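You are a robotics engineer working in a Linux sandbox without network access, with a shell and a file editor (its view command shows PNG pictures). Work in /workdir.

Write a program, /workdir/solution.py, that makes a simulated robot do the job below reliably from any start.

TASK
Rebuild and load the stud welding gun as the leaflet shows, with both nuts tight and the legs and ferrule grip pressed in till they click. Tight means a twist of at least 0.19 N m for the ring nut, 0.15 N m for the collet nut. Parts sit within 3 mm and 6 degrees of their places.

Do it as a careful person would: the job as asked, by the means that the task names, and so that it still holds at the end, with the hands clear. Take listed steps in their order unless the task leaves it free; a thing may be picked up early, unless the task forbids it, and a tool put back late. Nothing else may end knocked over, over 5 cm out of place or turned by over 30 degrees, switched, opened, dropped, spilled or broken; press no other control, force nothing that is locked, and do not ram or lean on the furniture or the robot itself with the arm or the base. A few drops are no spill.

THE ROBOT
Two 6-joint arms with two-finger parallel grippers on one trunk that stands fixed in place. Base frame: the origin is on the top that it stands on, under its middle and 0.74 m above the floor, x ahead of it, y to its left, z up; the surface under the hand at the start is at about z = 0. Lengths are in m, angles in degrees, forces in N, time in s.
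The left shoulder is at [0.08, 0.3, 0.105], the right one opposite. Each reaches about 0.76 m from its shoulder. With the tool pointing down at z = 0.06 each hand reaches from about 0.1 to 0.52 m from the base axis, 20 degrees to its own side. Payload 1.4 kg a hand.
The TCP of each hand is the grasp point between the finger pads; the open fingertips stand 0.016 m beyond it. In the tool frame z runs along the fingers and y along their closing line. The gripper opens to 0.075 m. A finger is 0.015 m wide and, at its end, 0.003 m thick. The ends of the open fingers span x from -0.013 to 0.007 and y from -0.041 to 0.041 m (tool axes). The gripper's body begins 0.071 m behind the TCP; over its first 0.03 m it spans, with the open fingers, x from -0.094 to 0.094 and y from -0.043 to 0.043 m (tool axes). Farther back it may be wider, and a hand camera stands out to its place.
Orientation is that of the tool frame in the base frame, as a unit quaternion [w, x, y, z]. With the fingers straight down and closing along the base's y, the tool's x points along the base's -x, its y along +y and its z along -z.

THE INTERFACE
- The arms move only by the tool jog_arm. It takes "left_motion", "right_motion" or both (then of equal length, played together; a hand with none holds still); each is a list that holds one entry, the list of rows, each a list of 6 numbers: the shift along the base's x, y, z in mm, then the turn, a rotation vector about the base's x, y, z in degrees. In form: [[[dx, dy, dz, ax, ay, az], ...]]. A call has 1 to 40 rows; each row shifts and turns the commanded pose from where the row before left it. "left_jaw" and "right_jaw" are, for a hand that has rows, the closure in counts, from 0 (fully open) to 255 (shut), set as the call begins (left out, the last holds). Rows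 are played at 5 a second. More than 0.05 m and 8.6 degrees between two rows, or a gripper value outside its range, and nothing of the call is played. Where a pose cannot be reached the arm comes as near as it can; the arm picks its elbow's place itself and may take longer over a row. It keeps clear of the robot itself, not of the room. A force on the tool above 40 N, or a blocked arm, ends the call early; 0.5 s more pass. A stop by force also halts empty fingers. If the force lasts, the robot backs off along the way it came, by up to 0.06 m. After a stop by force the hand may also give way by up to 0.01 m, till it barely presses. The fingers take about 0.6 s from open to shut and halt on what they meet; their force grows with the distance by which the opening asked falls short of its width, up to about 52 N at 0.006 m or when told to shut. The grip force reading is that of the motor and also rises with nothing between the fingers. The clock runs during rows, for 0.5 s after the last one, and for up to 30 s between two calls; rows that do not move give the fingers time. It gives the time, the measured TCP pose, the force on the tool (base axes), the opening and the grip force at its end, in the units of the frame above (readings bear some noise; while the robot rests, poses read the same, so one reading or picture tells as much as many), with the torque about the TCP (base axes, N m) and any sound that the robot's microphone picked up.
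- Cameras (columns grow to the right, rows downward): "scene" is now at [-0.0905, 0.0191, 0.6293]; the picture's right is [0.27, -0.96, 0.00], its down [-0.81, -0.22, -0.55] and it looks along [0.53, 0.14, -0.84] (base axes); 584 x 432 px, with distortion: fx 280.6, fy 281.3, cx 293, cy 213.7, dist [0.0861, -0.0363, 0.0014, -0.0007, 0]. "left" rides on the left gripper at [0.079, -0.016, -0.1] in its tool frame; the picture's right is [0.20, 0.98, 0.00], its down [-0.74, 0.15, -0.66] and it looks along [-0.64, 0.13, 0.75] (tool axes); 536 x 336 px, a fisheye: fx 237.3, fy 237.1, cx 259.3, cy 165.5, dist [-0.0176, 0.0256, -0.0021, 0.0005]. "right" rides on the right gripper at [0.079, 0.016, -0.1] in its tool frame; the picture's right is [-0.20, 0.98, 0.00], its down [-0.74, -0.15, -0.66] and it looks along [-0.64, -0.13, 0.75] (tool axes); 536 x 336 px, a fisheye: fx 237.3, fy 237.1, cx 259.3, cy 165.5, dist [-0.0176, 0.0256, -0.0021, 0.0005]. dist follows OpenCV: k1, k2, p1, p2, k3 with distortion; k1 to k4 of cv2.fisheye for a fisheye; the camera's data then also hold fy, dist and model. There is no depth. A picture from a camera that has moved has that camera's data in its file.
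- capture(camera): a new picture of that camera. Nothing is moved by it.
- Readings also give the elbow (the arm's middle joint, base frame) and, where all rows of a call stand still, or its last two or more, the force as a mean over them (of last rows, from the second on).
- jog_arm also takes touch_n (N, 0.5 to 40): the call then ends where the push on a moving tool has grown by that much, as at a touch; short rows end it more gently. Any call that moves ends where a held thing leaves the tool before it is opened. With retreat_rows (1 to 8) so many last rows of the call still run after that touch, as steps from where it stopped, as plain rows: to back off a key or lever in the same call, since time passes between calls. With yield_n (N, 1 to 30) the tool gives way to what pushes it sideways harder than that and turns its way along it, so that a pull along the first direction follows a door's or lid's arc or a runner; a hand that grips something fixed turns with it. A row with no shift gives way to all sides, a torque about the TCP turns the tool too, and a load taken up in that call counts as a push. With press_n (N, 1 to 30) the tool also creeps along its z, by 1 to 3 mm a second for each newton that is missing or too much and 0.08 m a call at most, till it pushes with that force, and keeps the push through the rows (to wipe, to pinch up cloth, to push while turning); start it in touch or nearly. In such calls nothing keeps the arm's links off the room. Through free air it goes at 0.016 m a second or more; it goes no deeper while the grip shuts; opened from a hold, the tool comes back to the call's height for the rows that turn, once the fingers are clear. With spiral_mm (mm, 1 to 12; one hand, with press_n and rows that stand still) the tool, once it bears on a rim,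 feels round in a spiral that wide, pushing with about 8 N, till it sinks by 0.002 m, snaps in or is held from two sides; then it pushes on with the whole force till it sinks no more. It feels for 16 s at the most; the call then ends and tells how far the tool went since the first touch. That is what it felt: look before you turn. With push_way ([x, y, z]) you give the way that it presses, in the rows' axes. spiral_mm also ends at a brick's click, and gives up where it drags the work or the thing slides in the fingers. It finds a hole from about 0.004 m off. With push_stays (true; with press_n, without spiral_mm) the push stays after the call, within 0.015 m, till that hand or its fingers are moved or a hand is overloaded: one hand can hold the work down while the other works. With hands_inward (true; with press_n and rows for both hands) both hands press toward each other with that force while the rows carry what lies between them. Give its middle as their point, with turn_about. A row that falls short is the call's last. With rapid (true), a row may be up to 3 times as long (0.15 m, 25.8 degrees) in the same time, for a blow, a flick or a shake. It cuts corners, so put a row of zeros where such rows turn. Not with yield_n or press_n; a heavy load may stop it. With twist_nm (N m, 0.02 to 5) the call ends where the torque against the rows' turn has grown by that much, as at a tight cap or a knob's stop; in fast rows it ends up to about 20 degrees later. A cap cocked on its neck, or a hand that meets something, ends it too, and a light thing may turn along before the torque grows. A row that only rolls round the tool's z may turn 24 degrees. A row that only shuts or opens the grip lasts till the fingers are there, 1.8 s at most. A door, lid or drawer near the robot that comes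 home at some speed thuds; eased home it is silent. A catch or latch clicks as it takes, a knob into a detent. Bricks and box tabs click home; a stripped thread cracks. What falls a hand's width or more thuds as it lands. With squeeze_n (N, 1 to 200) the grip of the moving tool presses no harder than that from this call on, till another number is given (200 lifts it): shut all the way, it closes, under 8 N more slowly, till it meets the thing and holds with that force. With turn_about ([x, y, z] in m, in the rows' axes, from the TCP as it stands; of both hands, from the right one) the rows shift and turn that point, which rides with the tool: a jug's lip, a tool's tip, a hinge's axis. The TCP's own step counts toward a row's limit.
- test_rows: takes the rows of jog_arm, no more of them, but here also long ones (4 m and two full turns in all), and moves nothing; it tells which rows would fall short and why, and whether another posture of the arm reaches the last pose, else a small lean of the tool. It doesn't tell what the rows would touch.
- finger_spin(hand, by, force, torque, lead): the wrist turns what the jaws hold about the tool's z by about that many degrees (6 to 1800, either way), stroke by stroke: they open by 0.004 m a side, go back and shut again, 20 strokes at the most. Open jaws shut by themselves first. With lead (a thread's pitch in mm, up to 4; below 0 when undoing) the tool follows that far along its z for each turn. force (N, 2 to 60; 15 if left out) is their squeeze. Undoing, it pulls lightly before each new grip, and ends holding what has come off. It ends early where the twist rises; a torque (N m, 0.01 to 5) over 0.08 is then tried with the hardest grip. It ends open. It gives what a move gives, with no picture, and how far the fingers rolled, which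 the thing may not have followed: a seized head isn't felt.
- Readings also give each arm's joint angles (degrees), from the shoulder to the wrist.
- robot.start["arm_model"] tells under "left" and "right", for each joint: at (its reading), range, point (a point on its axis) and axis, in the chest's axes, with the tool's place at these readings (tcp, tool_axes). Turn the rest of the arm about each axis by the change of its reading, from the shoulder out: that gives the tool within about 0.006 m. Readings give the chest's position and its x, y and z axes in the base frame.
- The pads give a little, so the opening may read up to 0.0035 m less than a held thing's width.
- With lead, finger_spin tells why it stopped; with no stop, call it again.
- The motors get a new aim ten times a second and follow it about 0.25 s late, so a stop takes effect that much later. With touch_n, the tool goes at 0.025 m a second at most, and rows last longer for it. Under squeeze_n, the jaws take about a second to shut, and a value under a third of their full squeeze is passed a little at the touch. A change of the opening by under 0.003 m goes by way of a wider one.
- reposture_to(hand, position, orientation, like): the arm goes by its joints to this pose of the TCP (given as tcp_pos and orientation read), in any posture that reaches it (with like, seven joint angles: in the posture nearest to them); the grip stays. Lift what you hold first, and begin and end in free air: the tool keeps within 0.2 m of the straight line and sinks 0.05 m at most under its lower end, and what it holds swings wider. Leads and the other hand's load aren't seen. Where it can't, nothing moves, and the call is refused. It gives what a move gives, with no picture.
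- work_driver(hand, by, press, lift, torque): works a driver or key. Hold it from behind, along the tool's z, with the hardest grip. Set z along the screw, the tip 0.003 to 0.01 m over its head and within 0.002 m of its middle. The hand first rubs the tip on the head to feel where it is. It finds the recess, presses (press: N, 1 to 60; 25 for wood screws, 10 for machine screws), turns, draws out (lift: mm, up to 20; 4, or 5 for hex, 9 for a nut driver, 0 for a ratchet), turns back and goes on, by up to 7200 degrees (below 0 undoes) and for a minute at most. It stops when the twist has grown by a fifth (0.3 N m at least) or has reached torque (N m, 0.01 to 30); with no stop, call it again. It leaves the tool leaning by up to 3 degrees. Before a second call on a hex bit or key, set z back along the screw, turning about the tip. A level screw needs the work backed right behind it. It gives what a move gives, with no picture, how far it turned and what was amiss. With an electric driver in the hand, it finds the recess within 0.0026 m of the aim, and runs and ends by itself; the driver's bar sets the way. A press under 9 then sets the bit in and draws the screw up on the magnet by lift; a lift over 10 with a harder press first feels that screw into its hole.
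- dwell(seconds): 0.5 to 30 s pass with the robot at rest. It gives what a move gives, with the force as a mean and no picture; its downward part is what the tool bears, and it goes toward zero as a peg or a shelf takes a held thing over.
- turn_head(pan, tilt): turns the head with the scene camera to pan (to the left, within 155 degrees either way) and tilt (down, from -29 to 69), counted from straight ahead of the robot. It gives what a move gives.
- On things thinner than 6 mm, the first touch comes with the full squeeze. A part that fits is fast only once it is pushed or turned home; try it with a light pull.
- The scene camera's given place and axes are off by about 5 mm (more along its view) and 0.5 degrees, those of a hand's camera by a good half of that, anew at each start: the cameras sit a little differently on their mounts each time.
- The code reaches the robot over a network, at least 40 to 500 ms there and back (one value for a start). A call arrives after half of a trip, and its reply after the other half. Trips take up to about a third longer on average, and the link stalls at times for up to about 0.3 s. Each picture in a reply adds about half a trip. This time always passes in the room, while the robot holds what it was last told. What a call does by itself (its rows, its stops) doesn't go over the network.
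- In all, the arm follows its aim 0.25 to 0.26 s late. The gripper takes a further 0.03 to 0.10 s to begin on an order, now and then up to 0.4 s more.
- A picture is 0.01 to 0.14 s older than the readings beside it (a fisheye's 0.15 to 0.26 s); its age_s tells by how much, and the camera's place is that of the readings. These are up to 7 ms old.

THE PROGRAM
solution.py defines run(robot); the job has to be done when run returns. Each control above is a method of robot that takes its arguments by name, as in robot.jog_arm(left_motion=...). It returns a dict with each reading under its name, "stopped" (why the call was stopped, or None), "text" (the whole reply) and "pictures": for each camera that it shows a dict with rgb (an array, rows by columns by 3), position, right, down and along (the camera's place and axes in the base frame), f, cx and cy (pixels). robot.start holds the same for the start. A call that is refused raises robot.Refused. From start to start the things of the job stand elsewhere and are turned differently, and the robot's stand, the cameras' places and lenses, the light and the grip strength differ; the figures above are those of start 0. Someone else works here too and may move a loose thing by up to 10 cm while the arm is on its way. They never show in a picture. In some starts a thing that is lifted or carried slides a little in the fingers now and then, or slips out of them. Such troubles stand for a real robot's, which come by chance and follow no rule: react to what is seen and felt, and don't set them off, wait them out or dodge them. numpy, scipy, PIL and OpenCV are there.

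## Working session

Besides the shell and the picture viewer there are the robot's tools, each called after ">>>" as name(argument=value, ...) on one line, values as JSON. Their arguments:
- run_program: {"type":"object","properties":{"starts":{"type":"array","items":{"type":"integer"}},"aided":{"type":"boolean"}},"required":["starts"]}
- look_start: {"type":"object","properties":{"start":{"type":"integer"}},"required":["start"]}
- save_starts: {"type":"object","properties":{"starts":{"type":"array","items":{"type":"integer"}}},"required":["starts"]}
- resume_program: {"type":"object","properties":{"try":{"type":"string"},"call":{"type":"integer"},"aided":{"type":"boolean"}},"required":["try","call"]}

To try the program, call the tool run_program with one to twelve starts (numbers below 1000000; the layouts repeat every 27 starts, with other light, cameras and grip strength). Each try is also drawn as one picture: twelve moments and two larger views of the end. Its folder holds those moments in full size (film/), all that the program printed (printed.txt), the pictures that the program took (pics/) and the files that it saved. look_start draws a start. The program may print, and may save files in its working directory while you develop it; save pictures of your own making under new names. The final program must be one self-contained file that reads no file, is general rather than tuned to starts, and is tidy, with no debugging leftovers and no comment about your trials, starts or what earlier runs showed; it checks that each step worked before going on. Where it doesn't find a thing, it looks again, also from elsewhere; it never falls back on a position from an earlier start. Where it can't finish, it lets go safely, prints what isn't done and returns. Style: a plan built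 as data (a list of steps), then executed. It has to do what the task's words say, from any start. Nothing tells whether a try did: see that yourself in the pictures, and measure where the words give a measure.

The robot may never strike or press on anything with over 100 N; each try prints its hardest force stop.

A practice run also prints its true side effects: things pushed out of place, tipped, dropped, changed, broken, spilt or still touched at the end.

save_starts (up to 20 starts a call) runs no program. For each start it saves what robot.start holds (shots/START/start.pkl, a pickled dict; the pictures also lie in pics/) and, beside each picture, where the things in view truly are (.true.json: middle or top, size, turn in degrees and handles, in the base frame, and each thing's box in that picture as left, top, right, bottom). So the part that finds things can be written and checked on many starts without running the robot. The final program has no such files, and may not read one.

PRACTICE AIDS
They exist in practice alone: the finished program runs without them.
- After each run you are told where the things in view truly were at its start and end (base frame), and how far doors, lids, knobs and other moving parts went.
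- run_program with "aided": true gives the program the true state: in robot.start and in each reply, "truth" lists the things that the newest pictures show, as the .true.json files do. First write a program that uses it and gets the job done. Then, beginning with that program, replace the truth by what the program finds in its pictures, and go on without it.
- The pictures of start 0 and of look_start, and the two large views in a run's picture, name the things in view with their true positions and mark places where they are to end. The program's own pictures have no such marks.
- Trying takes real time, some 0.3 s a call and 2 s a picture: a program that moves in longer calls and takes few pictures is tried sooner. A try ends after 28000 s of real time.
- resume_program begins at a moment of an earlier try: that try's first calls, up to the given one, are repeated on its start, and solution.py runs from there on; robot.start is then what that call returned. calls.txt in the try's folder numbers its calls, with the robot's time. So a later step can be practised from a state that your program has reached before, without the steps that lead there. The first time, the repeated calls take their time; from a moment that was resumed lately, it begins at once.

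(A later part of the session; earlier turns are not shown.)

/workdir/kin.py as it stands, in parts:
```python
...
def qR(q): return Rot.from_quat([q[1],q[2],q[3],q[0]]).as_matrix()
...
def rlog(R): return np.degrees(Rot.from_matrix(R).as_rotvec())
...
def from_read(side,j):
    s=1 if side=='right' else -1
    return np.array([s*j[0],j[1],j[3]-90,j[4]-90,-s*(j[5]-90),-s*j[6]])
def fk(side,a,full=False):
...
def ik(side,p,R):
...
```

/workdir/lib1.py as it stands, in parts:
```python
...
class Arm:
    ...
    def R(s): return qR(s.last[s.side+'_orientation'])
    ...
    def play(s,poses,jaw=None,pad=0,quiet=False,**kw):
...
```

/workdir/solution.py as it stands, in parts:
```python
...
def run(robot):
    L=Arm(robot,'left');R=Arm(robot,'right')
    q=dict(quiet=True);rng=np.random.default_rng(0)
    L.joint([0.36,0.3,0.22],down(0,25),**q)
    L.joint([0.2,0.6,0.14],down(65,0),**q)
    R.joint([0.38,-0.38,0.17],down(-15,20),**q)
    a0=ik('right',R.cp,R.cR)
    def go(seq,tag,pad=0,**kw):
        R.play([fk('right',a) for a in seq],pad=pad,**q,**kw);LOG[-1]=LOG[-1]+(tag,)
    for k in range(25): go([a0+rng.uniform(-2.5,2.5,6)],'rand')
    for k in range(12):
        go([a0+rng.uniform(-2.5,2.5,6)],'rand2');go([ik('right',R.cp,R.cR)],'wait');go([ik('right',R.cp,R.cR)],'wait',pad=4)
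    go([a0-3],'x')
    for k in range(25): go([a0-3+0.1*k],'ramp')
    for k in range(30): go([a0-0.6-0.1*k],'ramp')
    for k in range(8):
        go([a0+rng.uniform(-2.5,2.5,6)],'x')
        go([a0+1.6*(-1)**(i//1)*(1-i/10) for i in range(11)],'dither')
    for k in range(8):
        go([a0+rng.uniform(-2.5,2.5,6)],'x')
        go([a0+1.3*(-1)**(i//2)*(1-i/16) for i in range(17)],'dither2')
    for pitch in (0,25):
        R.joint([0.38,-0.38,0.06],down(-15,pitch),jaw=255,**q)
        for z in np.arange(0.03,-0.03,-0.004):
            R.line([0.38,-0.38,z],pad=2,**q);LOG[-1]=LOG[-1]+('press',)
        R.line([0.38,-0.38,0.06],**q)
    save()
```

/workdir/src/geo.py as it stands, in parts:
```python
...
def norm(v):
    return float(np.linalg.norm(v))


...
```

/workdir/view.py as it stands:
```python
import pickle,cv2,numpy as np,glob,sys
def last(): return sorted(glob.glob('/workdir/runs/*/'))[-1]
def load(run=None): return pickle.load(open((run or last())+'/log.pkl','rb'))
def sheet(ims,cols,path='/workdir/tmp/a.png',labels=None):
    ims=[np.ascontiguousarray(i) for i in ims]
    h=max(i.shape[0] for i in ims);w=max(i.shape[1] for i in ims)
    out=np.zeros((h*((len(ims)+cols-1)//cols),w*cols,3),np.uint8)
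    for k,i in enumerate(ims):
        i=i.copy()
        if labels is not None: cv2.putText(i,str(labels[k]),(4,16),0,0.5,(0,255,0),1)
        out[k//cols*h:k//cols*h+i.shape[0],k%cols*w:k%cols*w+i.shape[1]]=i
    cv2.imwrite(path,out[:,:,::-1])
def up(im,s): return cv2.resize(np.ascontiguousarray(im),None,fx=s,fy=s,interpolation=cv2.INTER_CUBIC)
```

View /workdir/tmp/a.png

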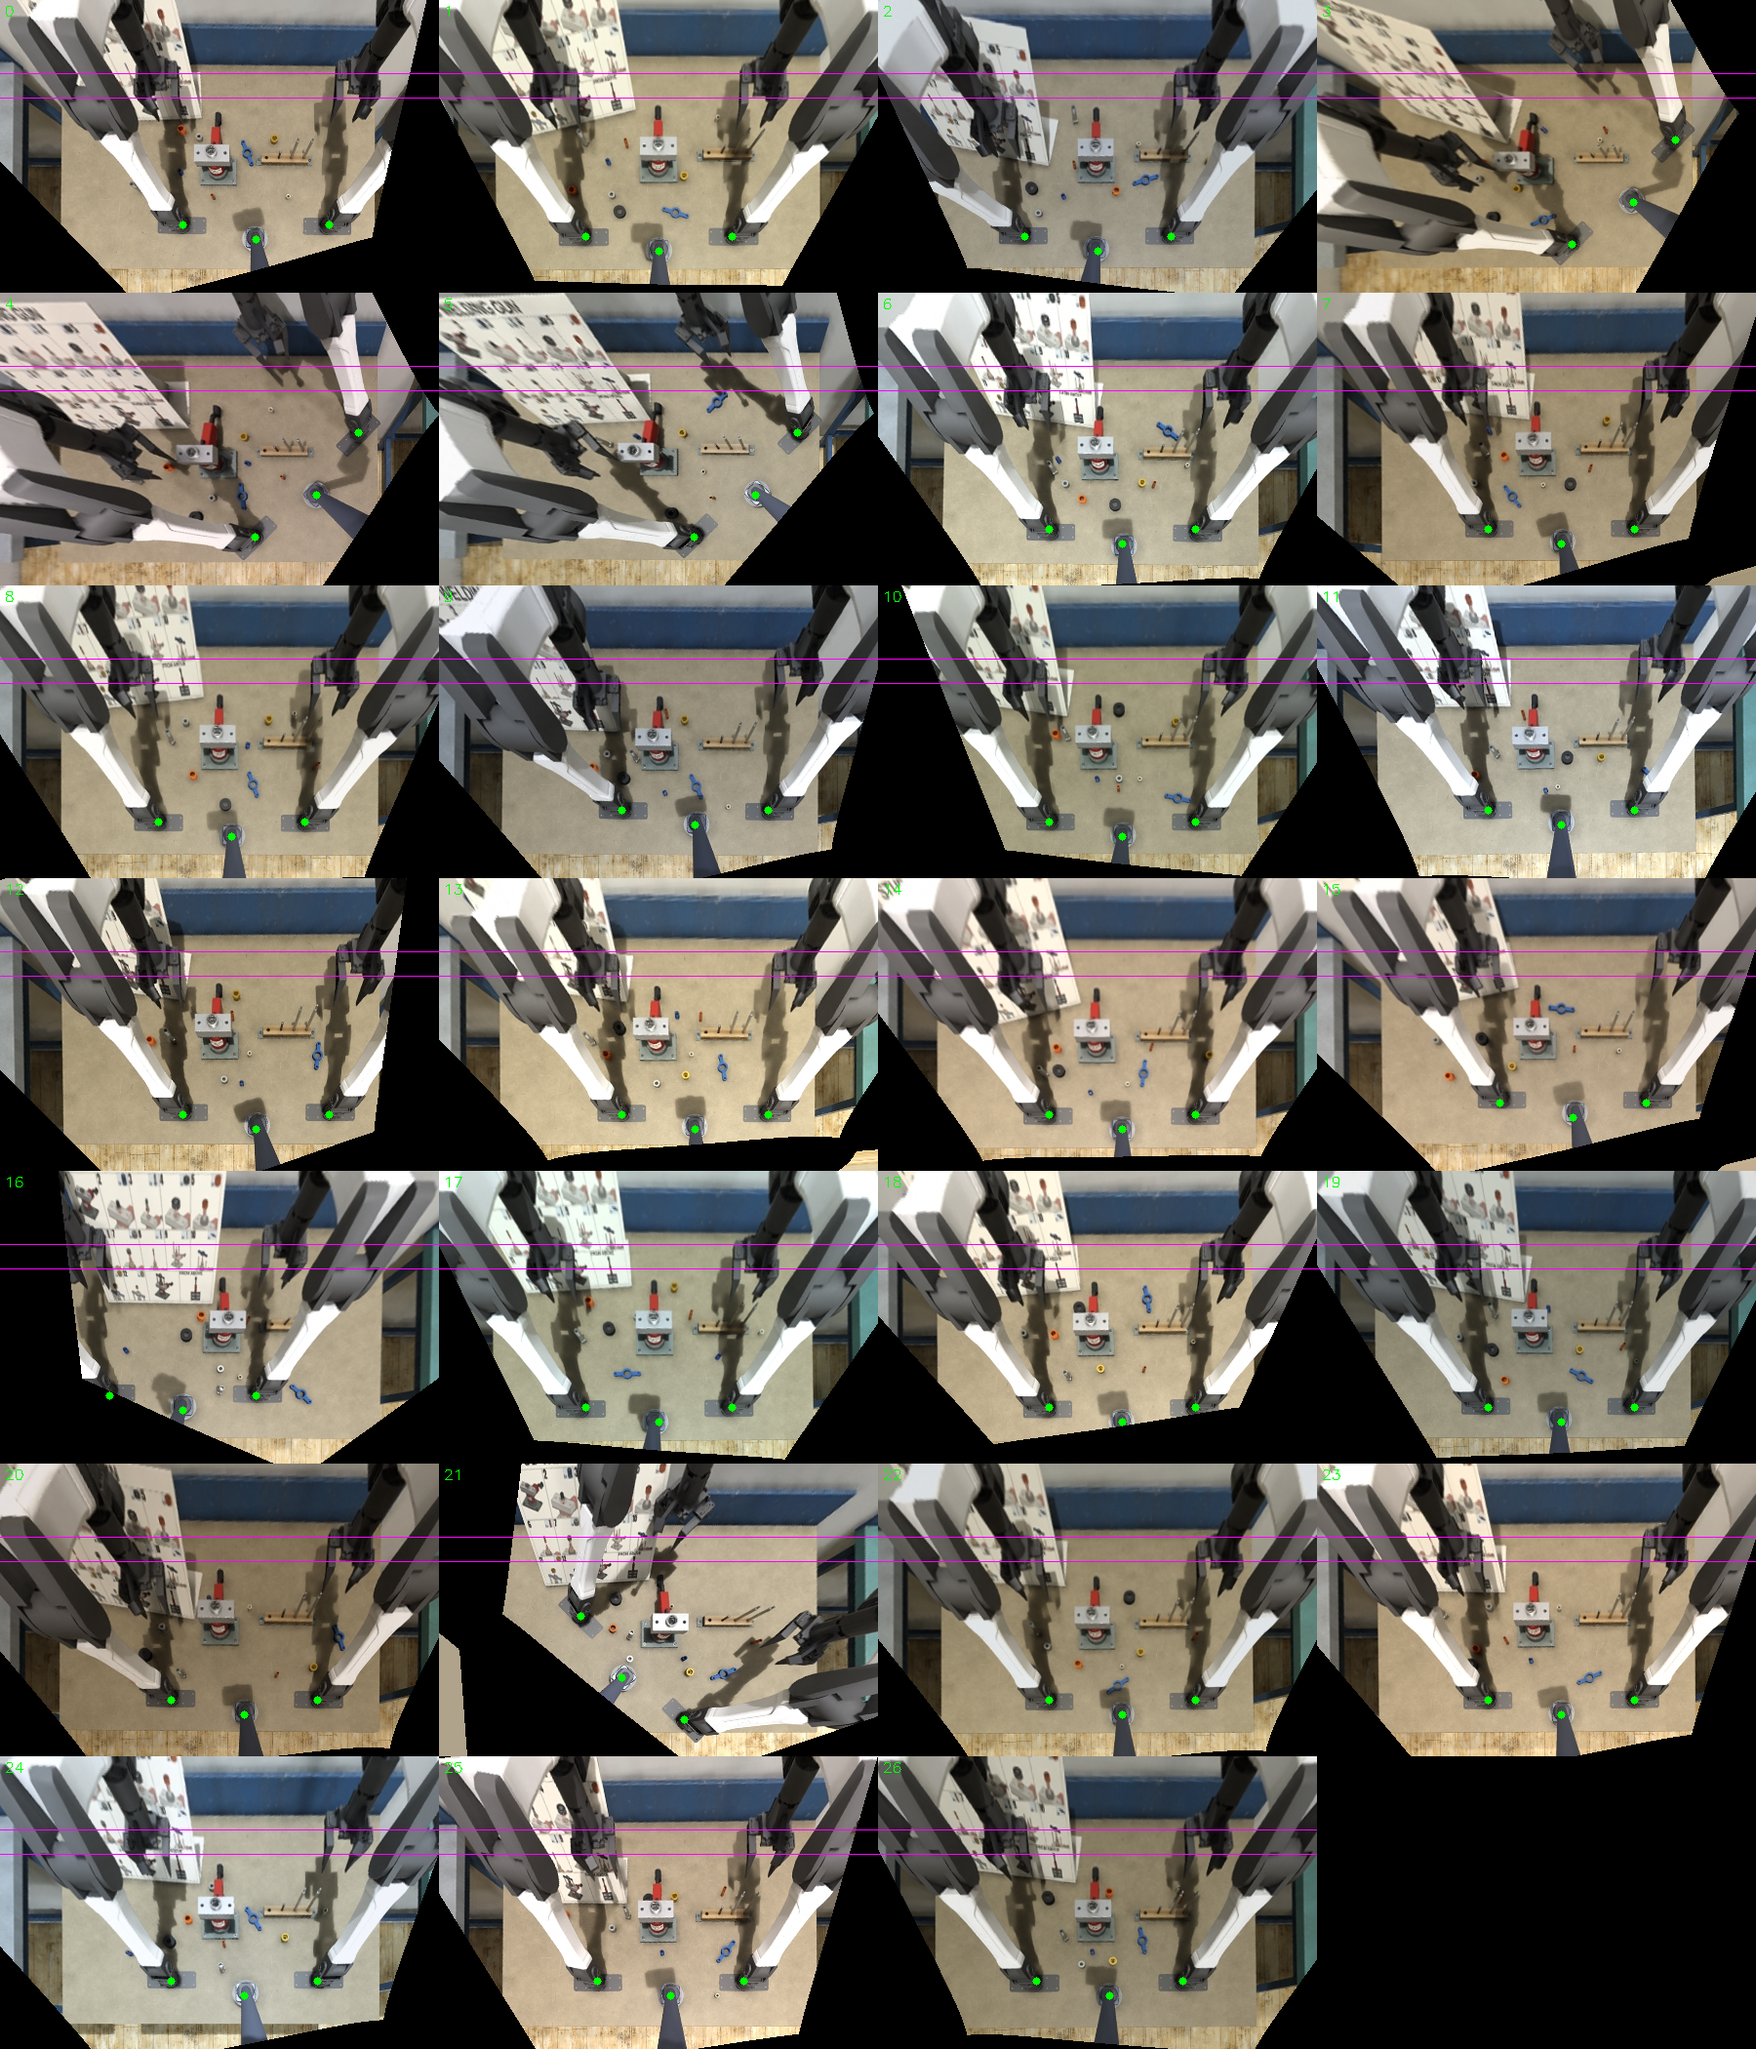

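>>> run_program(starts=[0])

```text
start 0: the program crashed; ended at 6 s after 5 calls; force stops 0; side effects: none; picture: runs/008_start0/film.png
truly, at the start (base frame, m): plunge spring middle [0.274, 0.303, 0.011], turned -62.0 degrees; gun piston middle [0.202, 0.465, 0.029], turned -114.0 degrees; dust bellows middle [0.445, 0.298, 0.011], turned -103.0 degrees; stud collet middle [0.171, 0.168, 0.019], turned 14.0 degrees; long weld stud middle [0.33, -0.095, 0.029], turned -90.0 degrees; foot plate middle [0.358, 0.032, 0.006], turned 22.0 degrees; ceramic ferrule middle [0.177, -0.135, 0.008], turned -148.0 degrees; ring nut middle [0.316, 0.484, 0.008], turned -40.0 degrees; collet nut middle [0.417, 0.228, 0.008], turned -96.0 degrees; gun leg middle [0.33, -0.145, 0.063], turned -90.0 degrees; gun leg middle [0.33, -0.195, 0.063], turned -90.0 degrees; ferrule grip middle [0.41, -0.078, 0.01], turned -79.0 degrees; leaflet middle [0.587, 0.433, 0.133], turned -87.0 degrees
truly, at the end (base frame, m): plunge spring middle [0.274, 0.303, 0.011], turned -62.0 degrees; gun piston middle [0.202, 0.465, 0.029], turned -114.0 degrees; dust bellows middle [0.445, 0.298, 0.011], turned -103.0 degrees; stud collet middle [0.171, 0.168, 0.019], turned 14.0 degrees; long weld stud middle [0.33, -0.095, 0.029], turned -90.0 degrees; foot plate middle [0.358, 0.032, 0.006], turned 22.0 degrees; ceramic ferrule middle [0.177, -0.135, 0.008], turned -148.0 degrees; ring nut middle [0.316, 0.484, 0.008], turned -40.0 degrees; collet nut middle [0.417, 0.228, 0.008], turned -96.0 degrees; gun leg middle [0.33, -0.145, 0.063], turned -90.0 degrees; gun leg middle [0.33, -0.195, 0.063], turned -90.0 degrees; ferrule grip middle [0.41, -0.078, 0.01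], turned -79.0 degrees; leaflet middle [0.587, 0.433, 0.133], turned -87.0 degrees
Traceback (most recent call last):
  File "solution.py", line 13, in run
    for k in range(25): go([a0+rng.uniform(-2.5,2.5,6)],'rand')
                        ~~^^^^^^^^^^^^^^^^^^^^^^^^^^^^^^^^^^^^^
  File "solution.py", line 12, in go
    R.play([fk('right',a) for a in seq],pad=pad,**q,**kw);LOG[-1]=LOG[-1]+(tag,)
    ~~~~~~^^^^^^^^^^^^^^^^^^^^^^^^^^^^^^^^^^^^^^^^^^^^^^^
  File "/workdir/lib1.py", line 23, in play
    s.last=s.r.jog_arm(**{s.side+'_motion':[rows[:40]]},**kw); rows=rows[40:]
           ~~~~~~~~~~~^^^^^^^^^^^^^^^^^^^^^^^^^^^^^^^^^^^^^^^
Refused: row 1 steps farther than a row can; nothing moved
```

```bash
cd /workdir && python3 - <<'E'
s=open('solution.py').read()
s=s.replace("R.play([fk('right',a) for a in seq],pad=pad,**q,**kw)","""b=ik('right',R.cp,R.cR);n=1
        while np.linalg.norm(rlog(fk('right',b+(seq[0]-b)/n)[1]@R.cR.T))>8 or np.linalg.norm(fk('right',b+(seq[0]-b)/n)[0]-R.cp)>0.045: n+=1
        seq=[b+(seq[0]-b)*k/n for k in range(1,n)]+seq
        R.play([fk('right',a) for a in seq],pad=pad,**q,**kw)""").replace("1.6*(-1)**(i//1)","1.5*S*(-1)**(i//1)").replace("1.3*(-1)**(i//2)","1.3*S*(-1)**(i//2)").replace("    def go(","    S=np.array([1,1,-1,1,1,1.])\n    def go(")
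open('solution.py','w').write(s)
E
```

```text
(no output)
```

>>> run_program(starts=[0], aided=true)

```text
start 0: the program ran to its end; ended at 215 s after 186 calls; force stops 0; side effects: none; picture: runs/009_start0/film.png
truly, at the start (base frame, m): plunge spring middle [0.274, 0.303, 0.011], turned -62.0 degrees; gun piston middle [0.202, 0.465, 0.029], turned -114.0 degrees; dust bellows middle [0.445, 0.298, 0.011], turned -103.0 degrees; stud collet middle [0.171, 0.168, 0.019], turned 14.0 degrees; long weld stud middle [0.33, -0.095, 0.029], turned -90.0 degrees; foot plate middle [0.358, 0.032, 0.006], turned 22.0 degrees; ceramic ferrule middle [0.177, -0.135, 0.008], turned -148.0 degrees; ring nut middle [0.316, 0.484, 0.008], turned -40.0 degrees; collet nut middle [0.417, 0.228, 0.008], turned -96.0 degrees; gun leg middle [0.33, -0.145, 0.063], turned -90.0 degrees; gun leg middle [0.33, -0.195, 0.063], turned -90.0 degrees; ferrule grip middle [0.41, -0.078, 0.01], turned -79.0 degrees; leaflet middle [0.587, 0.433, 0.133], turned -87.0 degrees
truly, at the end (base frame, m): plunge spring middle [0.274, 0.303, 0.011], turned -62.0 degrees; gun piston middle [0.202, 0.465, 0.029], turned -114.0 degrees; dust bellows middle [0.445, 0.298, 0.011], turned -103.0 degrees; stud collet middle [0.171, 0.168, 0.019], turned 14.0 degrees; long weld stud middle [0.33, -0.095, 0.029], turned -90.0 degrees; foot plate middle [0.358, 0.032, 0.006], turned 22.0 degrees; ceramic ferrule middle [0.177, -0.135, 0.008], turned -148.0 degrees; ring nut middle [0.316, 0.484, 0.008], turned -40.0 degrees; collet nut middle [0.417, 0.228, 0.008], turned -96.0 degrees; gun leg middle [0.33, -0.145, 0.063], turned -90.0 degrees; gun leg middle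 [0.33, -0.195, 0.063], turned -90.0 degrees; ferrule grip middle [0.41, -0.078, 0.01], turned -79.0 degrees; leaflet middle [0.587, 0.433, 0.133], turned -87.0 degrees
.9] [-0.1 -0.6  0.4] dq [-0.09 -0.8   0.32 -0.15  0.22  0.43] F [-0.2, -0.4, 0.8] T [-0.02, 0.06, 0.06] w 0.0002 37.6  {'left_mean force': [-0.02, -0.14, -0.31], 'right_mean force': [0.29, -0.26, 1.25]}
r t 204.7 cmd [ 0.38  -0.38   0.006] err [ 0.2 -0.7  3.9] [-0.1 -0.6  0.3] dq [-0.17 -0.83  0.1   0.1   0.23  0.39] F [-0.6, 1.0, 4.7] T [0.01, 0.0, 0.05] w 0.0002 37.7  {'left_mean force': [-0.1, -0.27, -0.13], 'right_mean force': [-0.69, 0.03, 4.82]}
r t 205.9 cmd [ 0.38  -0.38   0.002] err [ 0.3 -0.5  7.8] [-0.1 -0.7  0.3] dq [-0.14 -1.37 -0.29  0.91  0.23  0.36] F [-1.5, 0.7, 7.6] T [0.03, 0.05, 0.02] w 0.0002 38.0  {'left_mean force': [-0.22, -0.09, -0.2], 'right_mean force': [-1.34, -0.18, 7.65]}
r t 207.1 cmd [ 0.38  -0.38  -0.002] err [ 0.3 -0.4 11.7] [-0.2 -0.7  0.4] dq [-0.12 -1.86 -0.76  1.87  0.24  0.45] F [-2.5, 0.5, 12.2] T [0.05, 0.07, 0.01] w 0.0002 38.6  {'left_mean force': [0.18, -0.15, -0.06], 'right_mean force': [-3.03, 0.28, 11.12]}
r t 208.2 cmd [ 0.38  -0.38  -0.006] err [ 0.4 -0.4 15.6] [-0.2 -0.7  0.4] dq [-0.11 -2.33 -1.25  2.84  0.24  0.45] F [-4.2, 0.7, 14.5] T [0.03, 0.08, 0.01] w 0.0002 38.4  {'left_mean force': [0.04, -0.38, -0.08], 'right_mean force': [-4.69, 0.93, 14.62]}
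r t 209.4 cmd [ 0.38 -0.38 -0.01] err [ 0.3 -0.3 19.5] [-0.3 -1.   0.4] dq [-0.05 -3.06 -1.39  3.45  0.13  0.39] F [-4.9, 1.1, 17.5] T [-0.01, 0.03, 0.04] w 0.0002 38.3  {'left_mean force': [-0.08, -0.18, 0.15], 'right_mean force': [-6.15, 0.94, 17.58]}
r t 210.6 cmd [ 0.38  -0.38  -0.014] err [ 0.3  0.  23.1] [-0.3 -1.2  0.4] dq [-0.01 -3.73 -1.54  4.04  0.13  0.35] F [-7.4, 1.3, 21.0] T [0.03, 0.05, 0.0] w 0.0002 37.9  {'left_mean force': [-0.35, 0.12, -0.24], 'right_mean force': [-8.33, 1.93, 20.78]}
r t 211.8 cmd [ 0.38  -0.38  -0.018] err [ 0.2 -0.3 27. ] [-0.3 -1.3  0.4] dq [-0.08 -4.35 -1.84  4.85  0.18  0.41] F [-9.2, 2.1, 22.4] T [0.0, 0.06, 0.01] w 0.0002 38.7  {'left_mean force': [-0.35, -0.3, -0.32], 'right_mean force': [-9.09, 1.86, 23.06]}
r t 212.9 cmd [ 0.38  -0.38  -0.022] err [-0.6 -0.1 28.6] [-0.3 -1.2  0.4] dq [-0.07 -4.73 -1.89  5.39  0.16  0.41] F [-9.9, 1.3, 25.0] T [0.02, 0.04, 0.02] w 0.0002 38.6  {'left_mean force': [0.02, -0.26, 0.02], 'right_mean force': [-10.76, 2.11, 25.7]}
r t 214.1 cmd [ 0.38  -0.38  -0.026] err [-0.7 -0.1 31.9] [-0.3 -1.3  0.4] dq [-0.08 -5.34 -2.07  6.06  0.18  0.42] F [-12.7, 3.0, 29.4] T [-0.01, 0.0, 0.0] w 0.0002 38.4  {'left_mean force': [-0.13, -0.23, -0.34], 'right_mean force': [-12.27, 3.12, 29.19]}
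```

```bash
cd /workdir && cat > tmp/fr.py <<'E'
from view import *
import kin
from kin import *
np.set_printoptions(precision=2,suppress=True,linewidth=190)
L=[x for x in load('runs/009_start0') if x[1]=='right']
prev=None;TA=[];DQ=[]
for i,x in enumerate(L):
    l=x[4];c=ik('right',x[2],x[3]);q=ik('right',np.array(l['right_tcp_pos']),qR(l['right_orientation']));q2=from_read('right',l['right_joint angles'])
    tag=x[5] if len(x)>5 else ''
    p,R,P,A=fk('right',q,True);F=np.array(l.get('right_mean force',l['right_force']));T=np.array(l['right_ft_torque'])
    tau=np.array([np.cross(A[k],p-P[k])@F+A[k]@T for k in range(6)])
    if tag=='press': TA.append(tau);DQ.append(q-c)
    if prev is not None and (tag in('dither','dither2','ramp') or (tag=='rand' and i<12) or (tag in('rand2','wait') and i<38)): print(tag,'moved',q-prev,'q-c',q-c,'err',(np.array(l['right_tcp_pos'])-x[2])*1000)
    prev=q
TA=np.array(TA);DQ=np.array(DQ)
for k in range(6): print(k,np.polyfit(np.radians(DQ[:,k]),TA[:,k],1))
E
./py tmp/fr.py | cut -c1-150
```

```text
rand moved [ 0.06 -1.36 -0.8  -2.64  1.59  2.33] q-c [-0.24  0.63  0.58  0.35 -0.09 -0.14] err [-2.66 -1.01 -7.08]
rand moved [ 0.14  1.41  1.21  3.89  0.16 -3.94] q-c [ 0.05 -0.25 -0.73 -0.35  0.06  0.47] err [ 3.72 -0.82  5.05]
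rand moved [ 1.17 -2.62  1.23 -3.19 -0.05  1.72] q-c [-0.03  0.61 -0.43  0.25 -0.23 -0.5 ] err [ 1.03 -0.7  -1.29]
rand moved [-2.36  0.54 -2.05 -0.48 -0.54  0.76] q-c [ 0.39 -0.79  1.03  0.03  0.19 -0.27] err [-3.6   4.16 -1.07]
rand moved [0.99 0.29 3.24 3.81 0.23 0.02] q-c [-0.2  -0.31 -0.58 -0.45  0.34 -0.27] err [ 3.6  -0.73  4.57]
rand moved [ 0.46  0.1  -2.82 -0.63 -0.85 -1.22] q-c [-0.11 -0.23  0.91  0.22  0.3   0.21] err [-4.12  1.04 -3.54]
rand moved [-0.6   2.05  2.69 -1.69  0.26  0.05] q-c [ 0.3  -0.69 -0.39  0.35  0.32  0.2 ] err [0.01 2.59 5.4 ]
rand moved [ 0.25 -1.49 -1.33  1.71 -1.4   1.  ] q-c [ 0.01  0.58  1.   -0.6   0.65 -0.31] err [ 0.33  2.16 -7.67]
rand moved [-2.4   1.21  0.5  -2.37  2.46 -2.13] q-c [ 0.16 -0.68 -0.48  0.28 -0.14  0.38] err [-0.01  0.25  5.93]
rand moved [ 0.63 -1.83 -0.58  2.14 -2.55 -0.08] q-c [-0.47  0.9   0.62 -0.36  0.54  0.33] err [ 0.15 -1.42 -7.64]
rand moved [ 0.41 -0.33 -1.45 -0.62  0.05  2.37] q-c [-0.41  0.32  0.97  0.1   0.25 -0.39] err [-3.33 -0.49 -6.92]
rand2 moved [-1.84 -1.22 -0.11 -0.23 -0.81 -0.27] q-c [ 0.26  0.71  0.8  -0.02  0.49  0.28] err [-0.78  3.04 -7.98]
wait moved [-0.06 -0.07 -0.09  0.03 -0.09 -0.03] q-c [0.2  0.64 0.72 0.01 0.39 0.25] err [-0.88  2.44 -7.18]
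wait moved [-0.01  0.03 -0.06  0.03  0.    0.01] q-c [0.18 0.67 0.66 0.04 0.4  0.26] err [-0.78  2.34 -7.08]
rand2 moved [ 4.23 -1.39  2.91 -2.75  0.2  -1.12] q-c [-0.25  0.47 -0.36  0.26  0.07  0.5 ] err [ 0.36 -1.76 -0.9 ]
wait moved [ 0.01 -0.01  0.03 -0.01  0.11 -0.03] q-c [-0.24  0.46 -0.33  0.25  0.18  0.47] err [ 0.36 -1.36 -1.  ]
wait moved [0. 0. 0. 0. 0. 0.] q-c [-0.24  0.46 -0.33  0.25  0.18  0.47] err [ 0.36 -1.36 -1.  ]
rand2 moved [-1.95  3.21 -0.08  0.62 -0.28  1.47] q-c [ 0.08 -0.58  0.04 -0.38  0.45 -0.22] err [1.44 1.63 3.11]
wait moved [-0.09  0.15 -0.02  0.1   0.11  0.07] q-c [-0.01 -0.42  0.02 -0.28  0.56 -0.15] err [1.14 1.43 2.31]
wait moved [ 0.   -0.    0.03 -0.02  0.    0.  ] q-c [-0.01 -0.43  0.04 -0.3   0.56 -0.15] err [1.14 1.43 2.21]
rand2 moved [ 1.45 -1.21 -1.37  3.16  0.03 -2.5 ] q-c [-0.52  0.69  0.83 -0.57  0.36  0.76] err [-0.3  -2.47 -7.4 ]
wait moved [ 0.07 -0.01 -0.06  0.07 -0.02 -0.07] q-c [-0.45  0.68  0.77 -0.5   0.34  0.69] err [-0.3  -2.07 -7.1 ]
wait moved [ 0.06 -0.09  0.07 -0.1  -0.12 -0.04] q-c [-0.39  0.59  0.84 -0.6   0.22  0.65] err [-0.2  -2.07 -6.9 ]
ramp moved [-0.03  0.04 -0.09  0.05  0.01  0.03] q-c [-0.08  0.49  0.55  0.48  0.67  0.67] err [-2.32  1.7  -6.56]
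ramp moved [-0.02 -0.08  0.15 -0.42  0.04 -0.01] q-c [-0.2   0.31  0.6  -0.04  0.62  0.57] err [-0.98  0.47 -5.08]
ramp moved [ 0.27 -0.06  0.07 -0.02 -0.21 -0.1 ] q-c [-0.03  0.14  0.57 -0.16  0.31  0.37] err [-0.63  0.64 -3.81]
ramp moved [ 0.01  0.02 -0.02  0.   -0.   -0.  ] q-c [-0.12  0.06  0.45 -0.26  0.2   0.26] err [-0.27 -0.29 -2.55]
ramp moved [-0.    0.13 -0.18  0.2   0.11 -0.  ] q-c [-0.23  0.09  0.18 -0.16  0.21  0.16] err [-0.   -0.92 -1.29]
ramp moved [ 0.01 -0.12  0.19 -0.18  0.03  0.1 ] q-c [-0.32 -0.14  0.26 -0.44  0.15  0.16] err [ 0.27 -1.75 -0.14]
ramp moved [-0.04  0.16 -0.19  0.38  0.09  0.01] q-c [-0.46 -0.08 -0.03 -0.16  0.13  0.07] err [-0.15 -2.49  0.81]
ramp moved [ 0.15 -0.03  0.04 -0.   -0.04 -0.02] q-c [-0.41 -0.21 -0.1  -0.26 -0.01 -0.05] err [ 0.23 -2.62  2.06]
ramp moved [ 0.05 -0.01  0.09 -0.05  0.12  0.06] q-c [-0.46 -0.32 -0.11 -0.41  0.01 -0.1 ] err [ 0.63 -2.95  2.89]
ramp moved [ 0.18  0.08 -0.09  0.08 -0.13  0.2 ] q-c [-0.39 -0.34 -0.29 -0.43 -0.21  0.  ] err [ 1.13 -3.38  4.03]
ramp moved [ 0.05  0.14 -0.04  0.28  0.05 -0.05] q-c [-0.43 -0.3  -0.43 -0.25 -0.26 -0.15] err [ 0.84 -3.62  4.36]
ramp moved [0.1  0.13 0.   0.03 0.36 0.18] q-c [-0.44 -0.27 -0.53 -0.32 -0.   -0.07] err [ 1.65 -3.15  4.78]
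ramp moved [ 0.14  0.03  0.27 -0.06 -0.06  0.  ] q-c [-0.39 -0.34 -0.36 -0.48 -0.16 -0.16] err [ 1.67 -3.28  4.4 ]
ramp moved [0.1  0.03 0.15 0.08 0.21 0.1 ] q-c [-0.39 -0.41 -0.31 -0.49 -0.05 -0.17] err [ 1.6  -2.91  4.51]
ramp moved [ 0.24  0.02  0.43  0.02  0.01 -0.  ] q-c [-0.25 -0.48  0.02 -0.57 -0.15 -0.27] err [ 1.03 -2.04  3.22]
ramp moved [ 0.14  0.13 -0.03  0.14 -0.03  0.12] q-c [-0.21 -0.45 -0.11 -0.53 -0.28 -0.26] err [ 1.28 -2.28  3.72]
ramp moved [-0.04  0.15 -0.05  0.29  0.34  0.09] q-c [-0.35 -0.41 -0.26 -0.33 -0.04 -0.27] err [ 1.02 -2.31  4.01]
ramp moved [ 0.16 -0.06  0.31 -0.05 -0.15  0.11] q-c [-0.29 -0.56 -0.05 -0.49 -0.29 -0.26] err [ 0.68 -2.64  3.91]
ramp moved [-0.1   0.33 -0.05  0.24  0.49  0.26] q-c [-0.49 -0.33 -0.19 -0.35  0.1  -0.1 ] err [ 0.84 -2.87  3.19]
ramp moved [ 0.08  0.    0.36 -0.03 -0.07 -0.07] q-c [-0.51 -0.43  0.07 -0.47 -0.07 -0.28] err [ 0.31 -3.2   2.47]
ramp moved [0.16 0.05 0.05 0.03 0.13 0.29] q-c [-0.45 -0.47  0.02 -0.55 -0.04 -0.08] err [ 0.79 -3.03  3.05]
ramp moved [0.2  0.13 0.01 0.15 0.22 0.25] q-c [-0.35 -0.44 -0.07 -0.5   0.08  0.06] err [ 1.17 -2.26  3.32]
ramp moved [ 0.17  0.14 -0.06  0.04  0.05 -0.06] q-c [-0.28 -0.41 -0.23 -0.56  0.03 -0.1 ] err [ 2.06 -2.09  3.98]
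ramp moved [-0.08  0.02  0.06  0.17  0.23  0.03] q-c [-0.46 -0.49 -0.27 -0.49  0.16 -0.17] err [ 1.65 -2.62  4.54]
ramp moved [0.08 0.39 0.22 0.47 0.04 0.3 ] q-c [-0.48 -0.21 -0.15 -0.12  0.1   0.03] err [ 0.05 -2.64  1.99]
ramp moved [ 0.08 -0.01  0.03 -0.03 -0.01  0.04] q-c [-0.4  -0.21 -0.11 -0.15  0.09  0.07] err [ 0.15 -2.24  1.89]
ramp moved [-0.05 -0.09  0.09 -0.11  0.01 -0.07] q-c [-0.35 -0.2   0.08 -0.16  0.2   0.1 ] err [-0.25 -1.52  0.84]
ramp moved [-0.09  0.09 -0.12  0.14  0.02  0.09] q-c [-0.34 -0.01  0.06  0.08  0.32  0.28] err [-0.84 -1.09 -0.32]
ramp moved [-0.13 -0.1   0.14 -0.18 -0.07  0.01] q-c [-0.37 -0.01  0.3  -0.01  0.35  0.4 ] err [-1.33 -1.16 -1.48]
ramp moved [ 0.15  0.08 -0.1   0.11 -0.31 -0.2 ] q-c [-0.12  0.17  0.29  0.21  0.13  0.3 ] err [-1.71 -0.13 -2.65]
ramp moved [-0.18  0.03 -0.08 -0.04  0.17  0.03] q-c [-0.21  0.29  0.32  0.26  0.41  0.43] err [-1.79  0.1  -3.53]
ramp moved [ 0.11 -0.1   0.16 -0.33 -0.24 -0.07] q-c [0.   0.3  0.58 0.03 0.26 0.46] err [-1.46  0.83 -4.71]
ramp moved [-0.18 -0.   -0.02  0.02  0.05  0.05] q-c [-0.08  0.39  0.66  0.15  0.41  0.61] err [-2.12  0.86 -5.79]
ramp moved [-0.04  0.04 -0.29  0.13 -0.1  -0.05] q-c [-0.02  0.53  0.47  0.39  0.41  0.66] err [-2.18  1.19 -5.79]
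ramp moved [-0.02 -0.05 -0.07 -0.25 -0.25 -0.29] q-c [0.06 0.58 0.5  0.24 0.26 0.47] err [-1.52  1.22 -6.08]
ramp moved [-0.04 -0.11  0.03 -0.28 -0.13 -0.3 ] q-c [0.13 0.57 0.63 0.06 0.23 0.27] err [-1.07  1.56 -6.58]
ramp moved [-0.26  0.05 -0.35  0.07  0.22  0.09] q-c [-0.03  0.72  0.38  0.22  0.54  0.46] err [-0.8   1.29 -6.29]
ramp moved [-0.07 -0.53  0.09 -0.52 -0.12 -0.05] q-c [-0.    0.29  0.57 -0.2   0.52  0.51] err [-0.23  1.22 -4.5 ]
ramp moved [-0.14  0.12 -0.16  0.17 -0.05 -0.32] q-c [-0.04  0.51  0.51  0.07  0.57  0.3 ] err [-0.75  1.45 -5.72]
ramp moved [ 0.   -0.11  0.05 -0.08 -0.07  0.13] q-c [0.06 0.51 0.66 0.09 0.6  0.53] err [-1.16  2.08 -6.54]
ramp moved [-0.2  -0.01 -0.3  -0.07  0.04 -0.19] q-c [-0.04  0.6   0.47  0.13  0.74  0.44] err [-0.57  1.82 -6.07]
ramp moved [-0.03 -0.13  0.17 -0.16 -0.11 -0.06] q-c [0.04 0.57 0.74 0.07 0.73 0.48] err [-1.07  2.35 -7.31]
ramp moved [-0.03 -0.09 -0.37 -0.15 -0.28 -0.03] q-c [0.1  0.57 0.47 0.01 0.55 0.55] err [-0.07  1.88 -5.84]
ramp moved [-0.02 -0.   -0.1   0.08 -0.32 -0.39] q-c [0.19 0.67 0.46 0.19 0.32 0.25] err [-0.55  2.11 -6.59]
ramp moved [-0.31 -0.27 -0.01 -0.09  0.01  0.07] q-c [-0.03  0.5   0.55  0.21  0.44  0.42] err [-1.43  1.25 -6.14]
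ramp moved [-0.04 -0.28  0.11 -0.42 -0.03  0.04] q-c [ 0.04  0.31  0.77 -0.11  0.5   0.56] err [-0.9   1.58 -5.89]
ramp moved [ 0.11  0.04 -0.14  0.04 -0.58 -0.34] q-c [0.25 0.46 0.73 0.03 0.03 0.32] err [-1.07  1.71 -6.65]
ramp moved [-0.19 -0.04 -0.54 -0.01  0.22 -0.01] q-c [0.16 0.52 0.29 0.11 0.35 0.41] err [ 0.07  1.74 -4.71]
ramp moved [-0.13  0.01 -0.06 -0.08 -0.2  -0.05] q-c [0.14 0.63 0.32 0.14 0.25 0.46] err [-0.08  1.27 -5.58]
ramp moved [-0.1  -0.11  0.   -0.03 -0.25 -0.2 ] q-c [0.14 0.61 0.43 0.2  0.1  0.35] err [-0.72  1.1  -6.16]
ramp moved [-0.19 -0.12  0.08 -0.21  0.08  0.04] q-c [0.05 0.59 0.61 0.09 0.28 0.49] err [-0.86  1.03 -6.93]
ramp moved [ 0.01 -0.05 -0.15 -0.06 -0.09  0.  ] q-c [0.16 0.64 0.56 0.13 0.28 0.59] err [-0.59  1.56 -7.02]
ramp moved [ 0.04 -0.16  0.03 -0.11 -0.33 -0.44] q-c [0.29 0.58 0.69 0.12 0.06 0.26] err [-0.81  2.09 -7.41]
ramp moved [-0.12  0.05 -0.45  0.06  0.24  0.19] q-c [0.28 0.73 0.35 0.28 0.39 0.54] err [-0.02  2.52 -6.6 ]
ramp moved [-0.05 -0.3   0.   -0.19 -0.1  -0.19] q-c [0.33 0.53 0.45 0.19 0.39 0.45] err [-0.13  2.95 -5.9 ]
dither moved [ 2.56  2.61 -1.21 -0.06  0.33  2.01] q-c [ 0.02 -0.15  0.41 -0.1   0.18  0.02] err [-1.   0.9 -1.2]
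dither moved [-0.67  0.2  -0.39 -0.15 -0.01 -0.97] q-c [ 0.01  0.04  0.09 -0.23 -0.04 -0.06] err [ 0.7 -0.2 -0.5]
dither moved [ 2.   -0.13  1.   -1.38 -0.2  -2.21] q-c [ 0.11 -0.04  0.19 -0.14 -0.07 -0.04] err [ 0.   0.5 -0.6]
dither moved [ 1.45 -1.71 -0.92 -0.1  -1.47 -0.23] q-c [ 0.01 -0.07  0.4  -0.21 -0.09 -0.17] err [-0.6  0.1 -1.5]
dither moved [-0.53 -1.44  1.38 -1.09  0.32  0.59] q-c [-0.08 -0.03  0.3  -0.12  0.08  0.02] err [-0.6 -0.1 -1.3]
dither moved [-2.29 -0.73  0.26  0.24 -1.79  1.42] q-c [ 0.03 -0.19  0.39 -0.09 -0.2  -0.17] err [-1.2  0.  -0.9]
dither moved [-0.84 -0.61 -1.14  0.8  -0.99  0.99] q-c [-0.08 -0.15  0.53 -0.11  0.2   0.12] err [-1.5  0.4 -1.8]
dither moved [ 0.23 -0.15  0.09  0.98  0.35  2.07] q-c [-0.11 -0.22  0.53 -0.43 -0.11  0.07] err [-0.5 -0.9 -1.2]
dither2 moved [-1.05 -1.78  2.   -1.05 -1.13 -2.06] q-c [-0.06 -0.36  0.64 -0.26  0.08 -0.02] err [-1.5  0.3 -1.1]
dither2 moved [-1.36  0.25 -1.87 -2.05 -0.23 -1.01] q-c [-0.   -0.12  0.29 -0.27 -0.02  0.06] err [ 0.  -0.1 -0.6]
dither2 moved [-1.77 -0.21 -1.32 -0.49  0.7  -1.05] q-c [-0.12 -0.34  0.66 -0.18  0.11  0.17] err [-2.   0.  -1.4]
dither2 moved [-0.2   1.81 -0.39  1.79  0.3   0.23] q-c [-0.08 -0.27  0.6  -0.41  0.17  0.36] err [-0.7 -0.1 -1.3]
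dither2 moved [ 0.36 -0.34  1.79 -2.   -0.94 -1.38] q-c [ 0.01 -0.46  0.9  -0.41  0.1   0.16] err [-1.8  0.7 -1.8]
dither2 moved [-1.69 -0.    1.5  -0.71 -0.21 -1.06] q-c [-0.04 -0.24  0.64 -0.36  0.25  0.3 ] err [-0.9  0.5 -1.7]
dither2 moved [ 0.03 -1.11 -1.85  0.17  1.43  0.38] q-c [-0.07 -0.59  1.01 -0.72  0.43  0.4 ] err [-1.   0.8 -1.4]
dither2 moved [-0.92 -0.02  0.14  1.38 -1.09  0.46] q-c [-0.12 -0.54  1.09 -0.51  0.14  0.28] err [-2.3  0.1 -2.2]
0 [-14.56  -0.1 ]
1 [96.22  0.47]
2 [78.48 -0.83]
3 [ 7.88 -0.07]
4 [-2.79 -0.02]
5 [16.2  -0.11]
```

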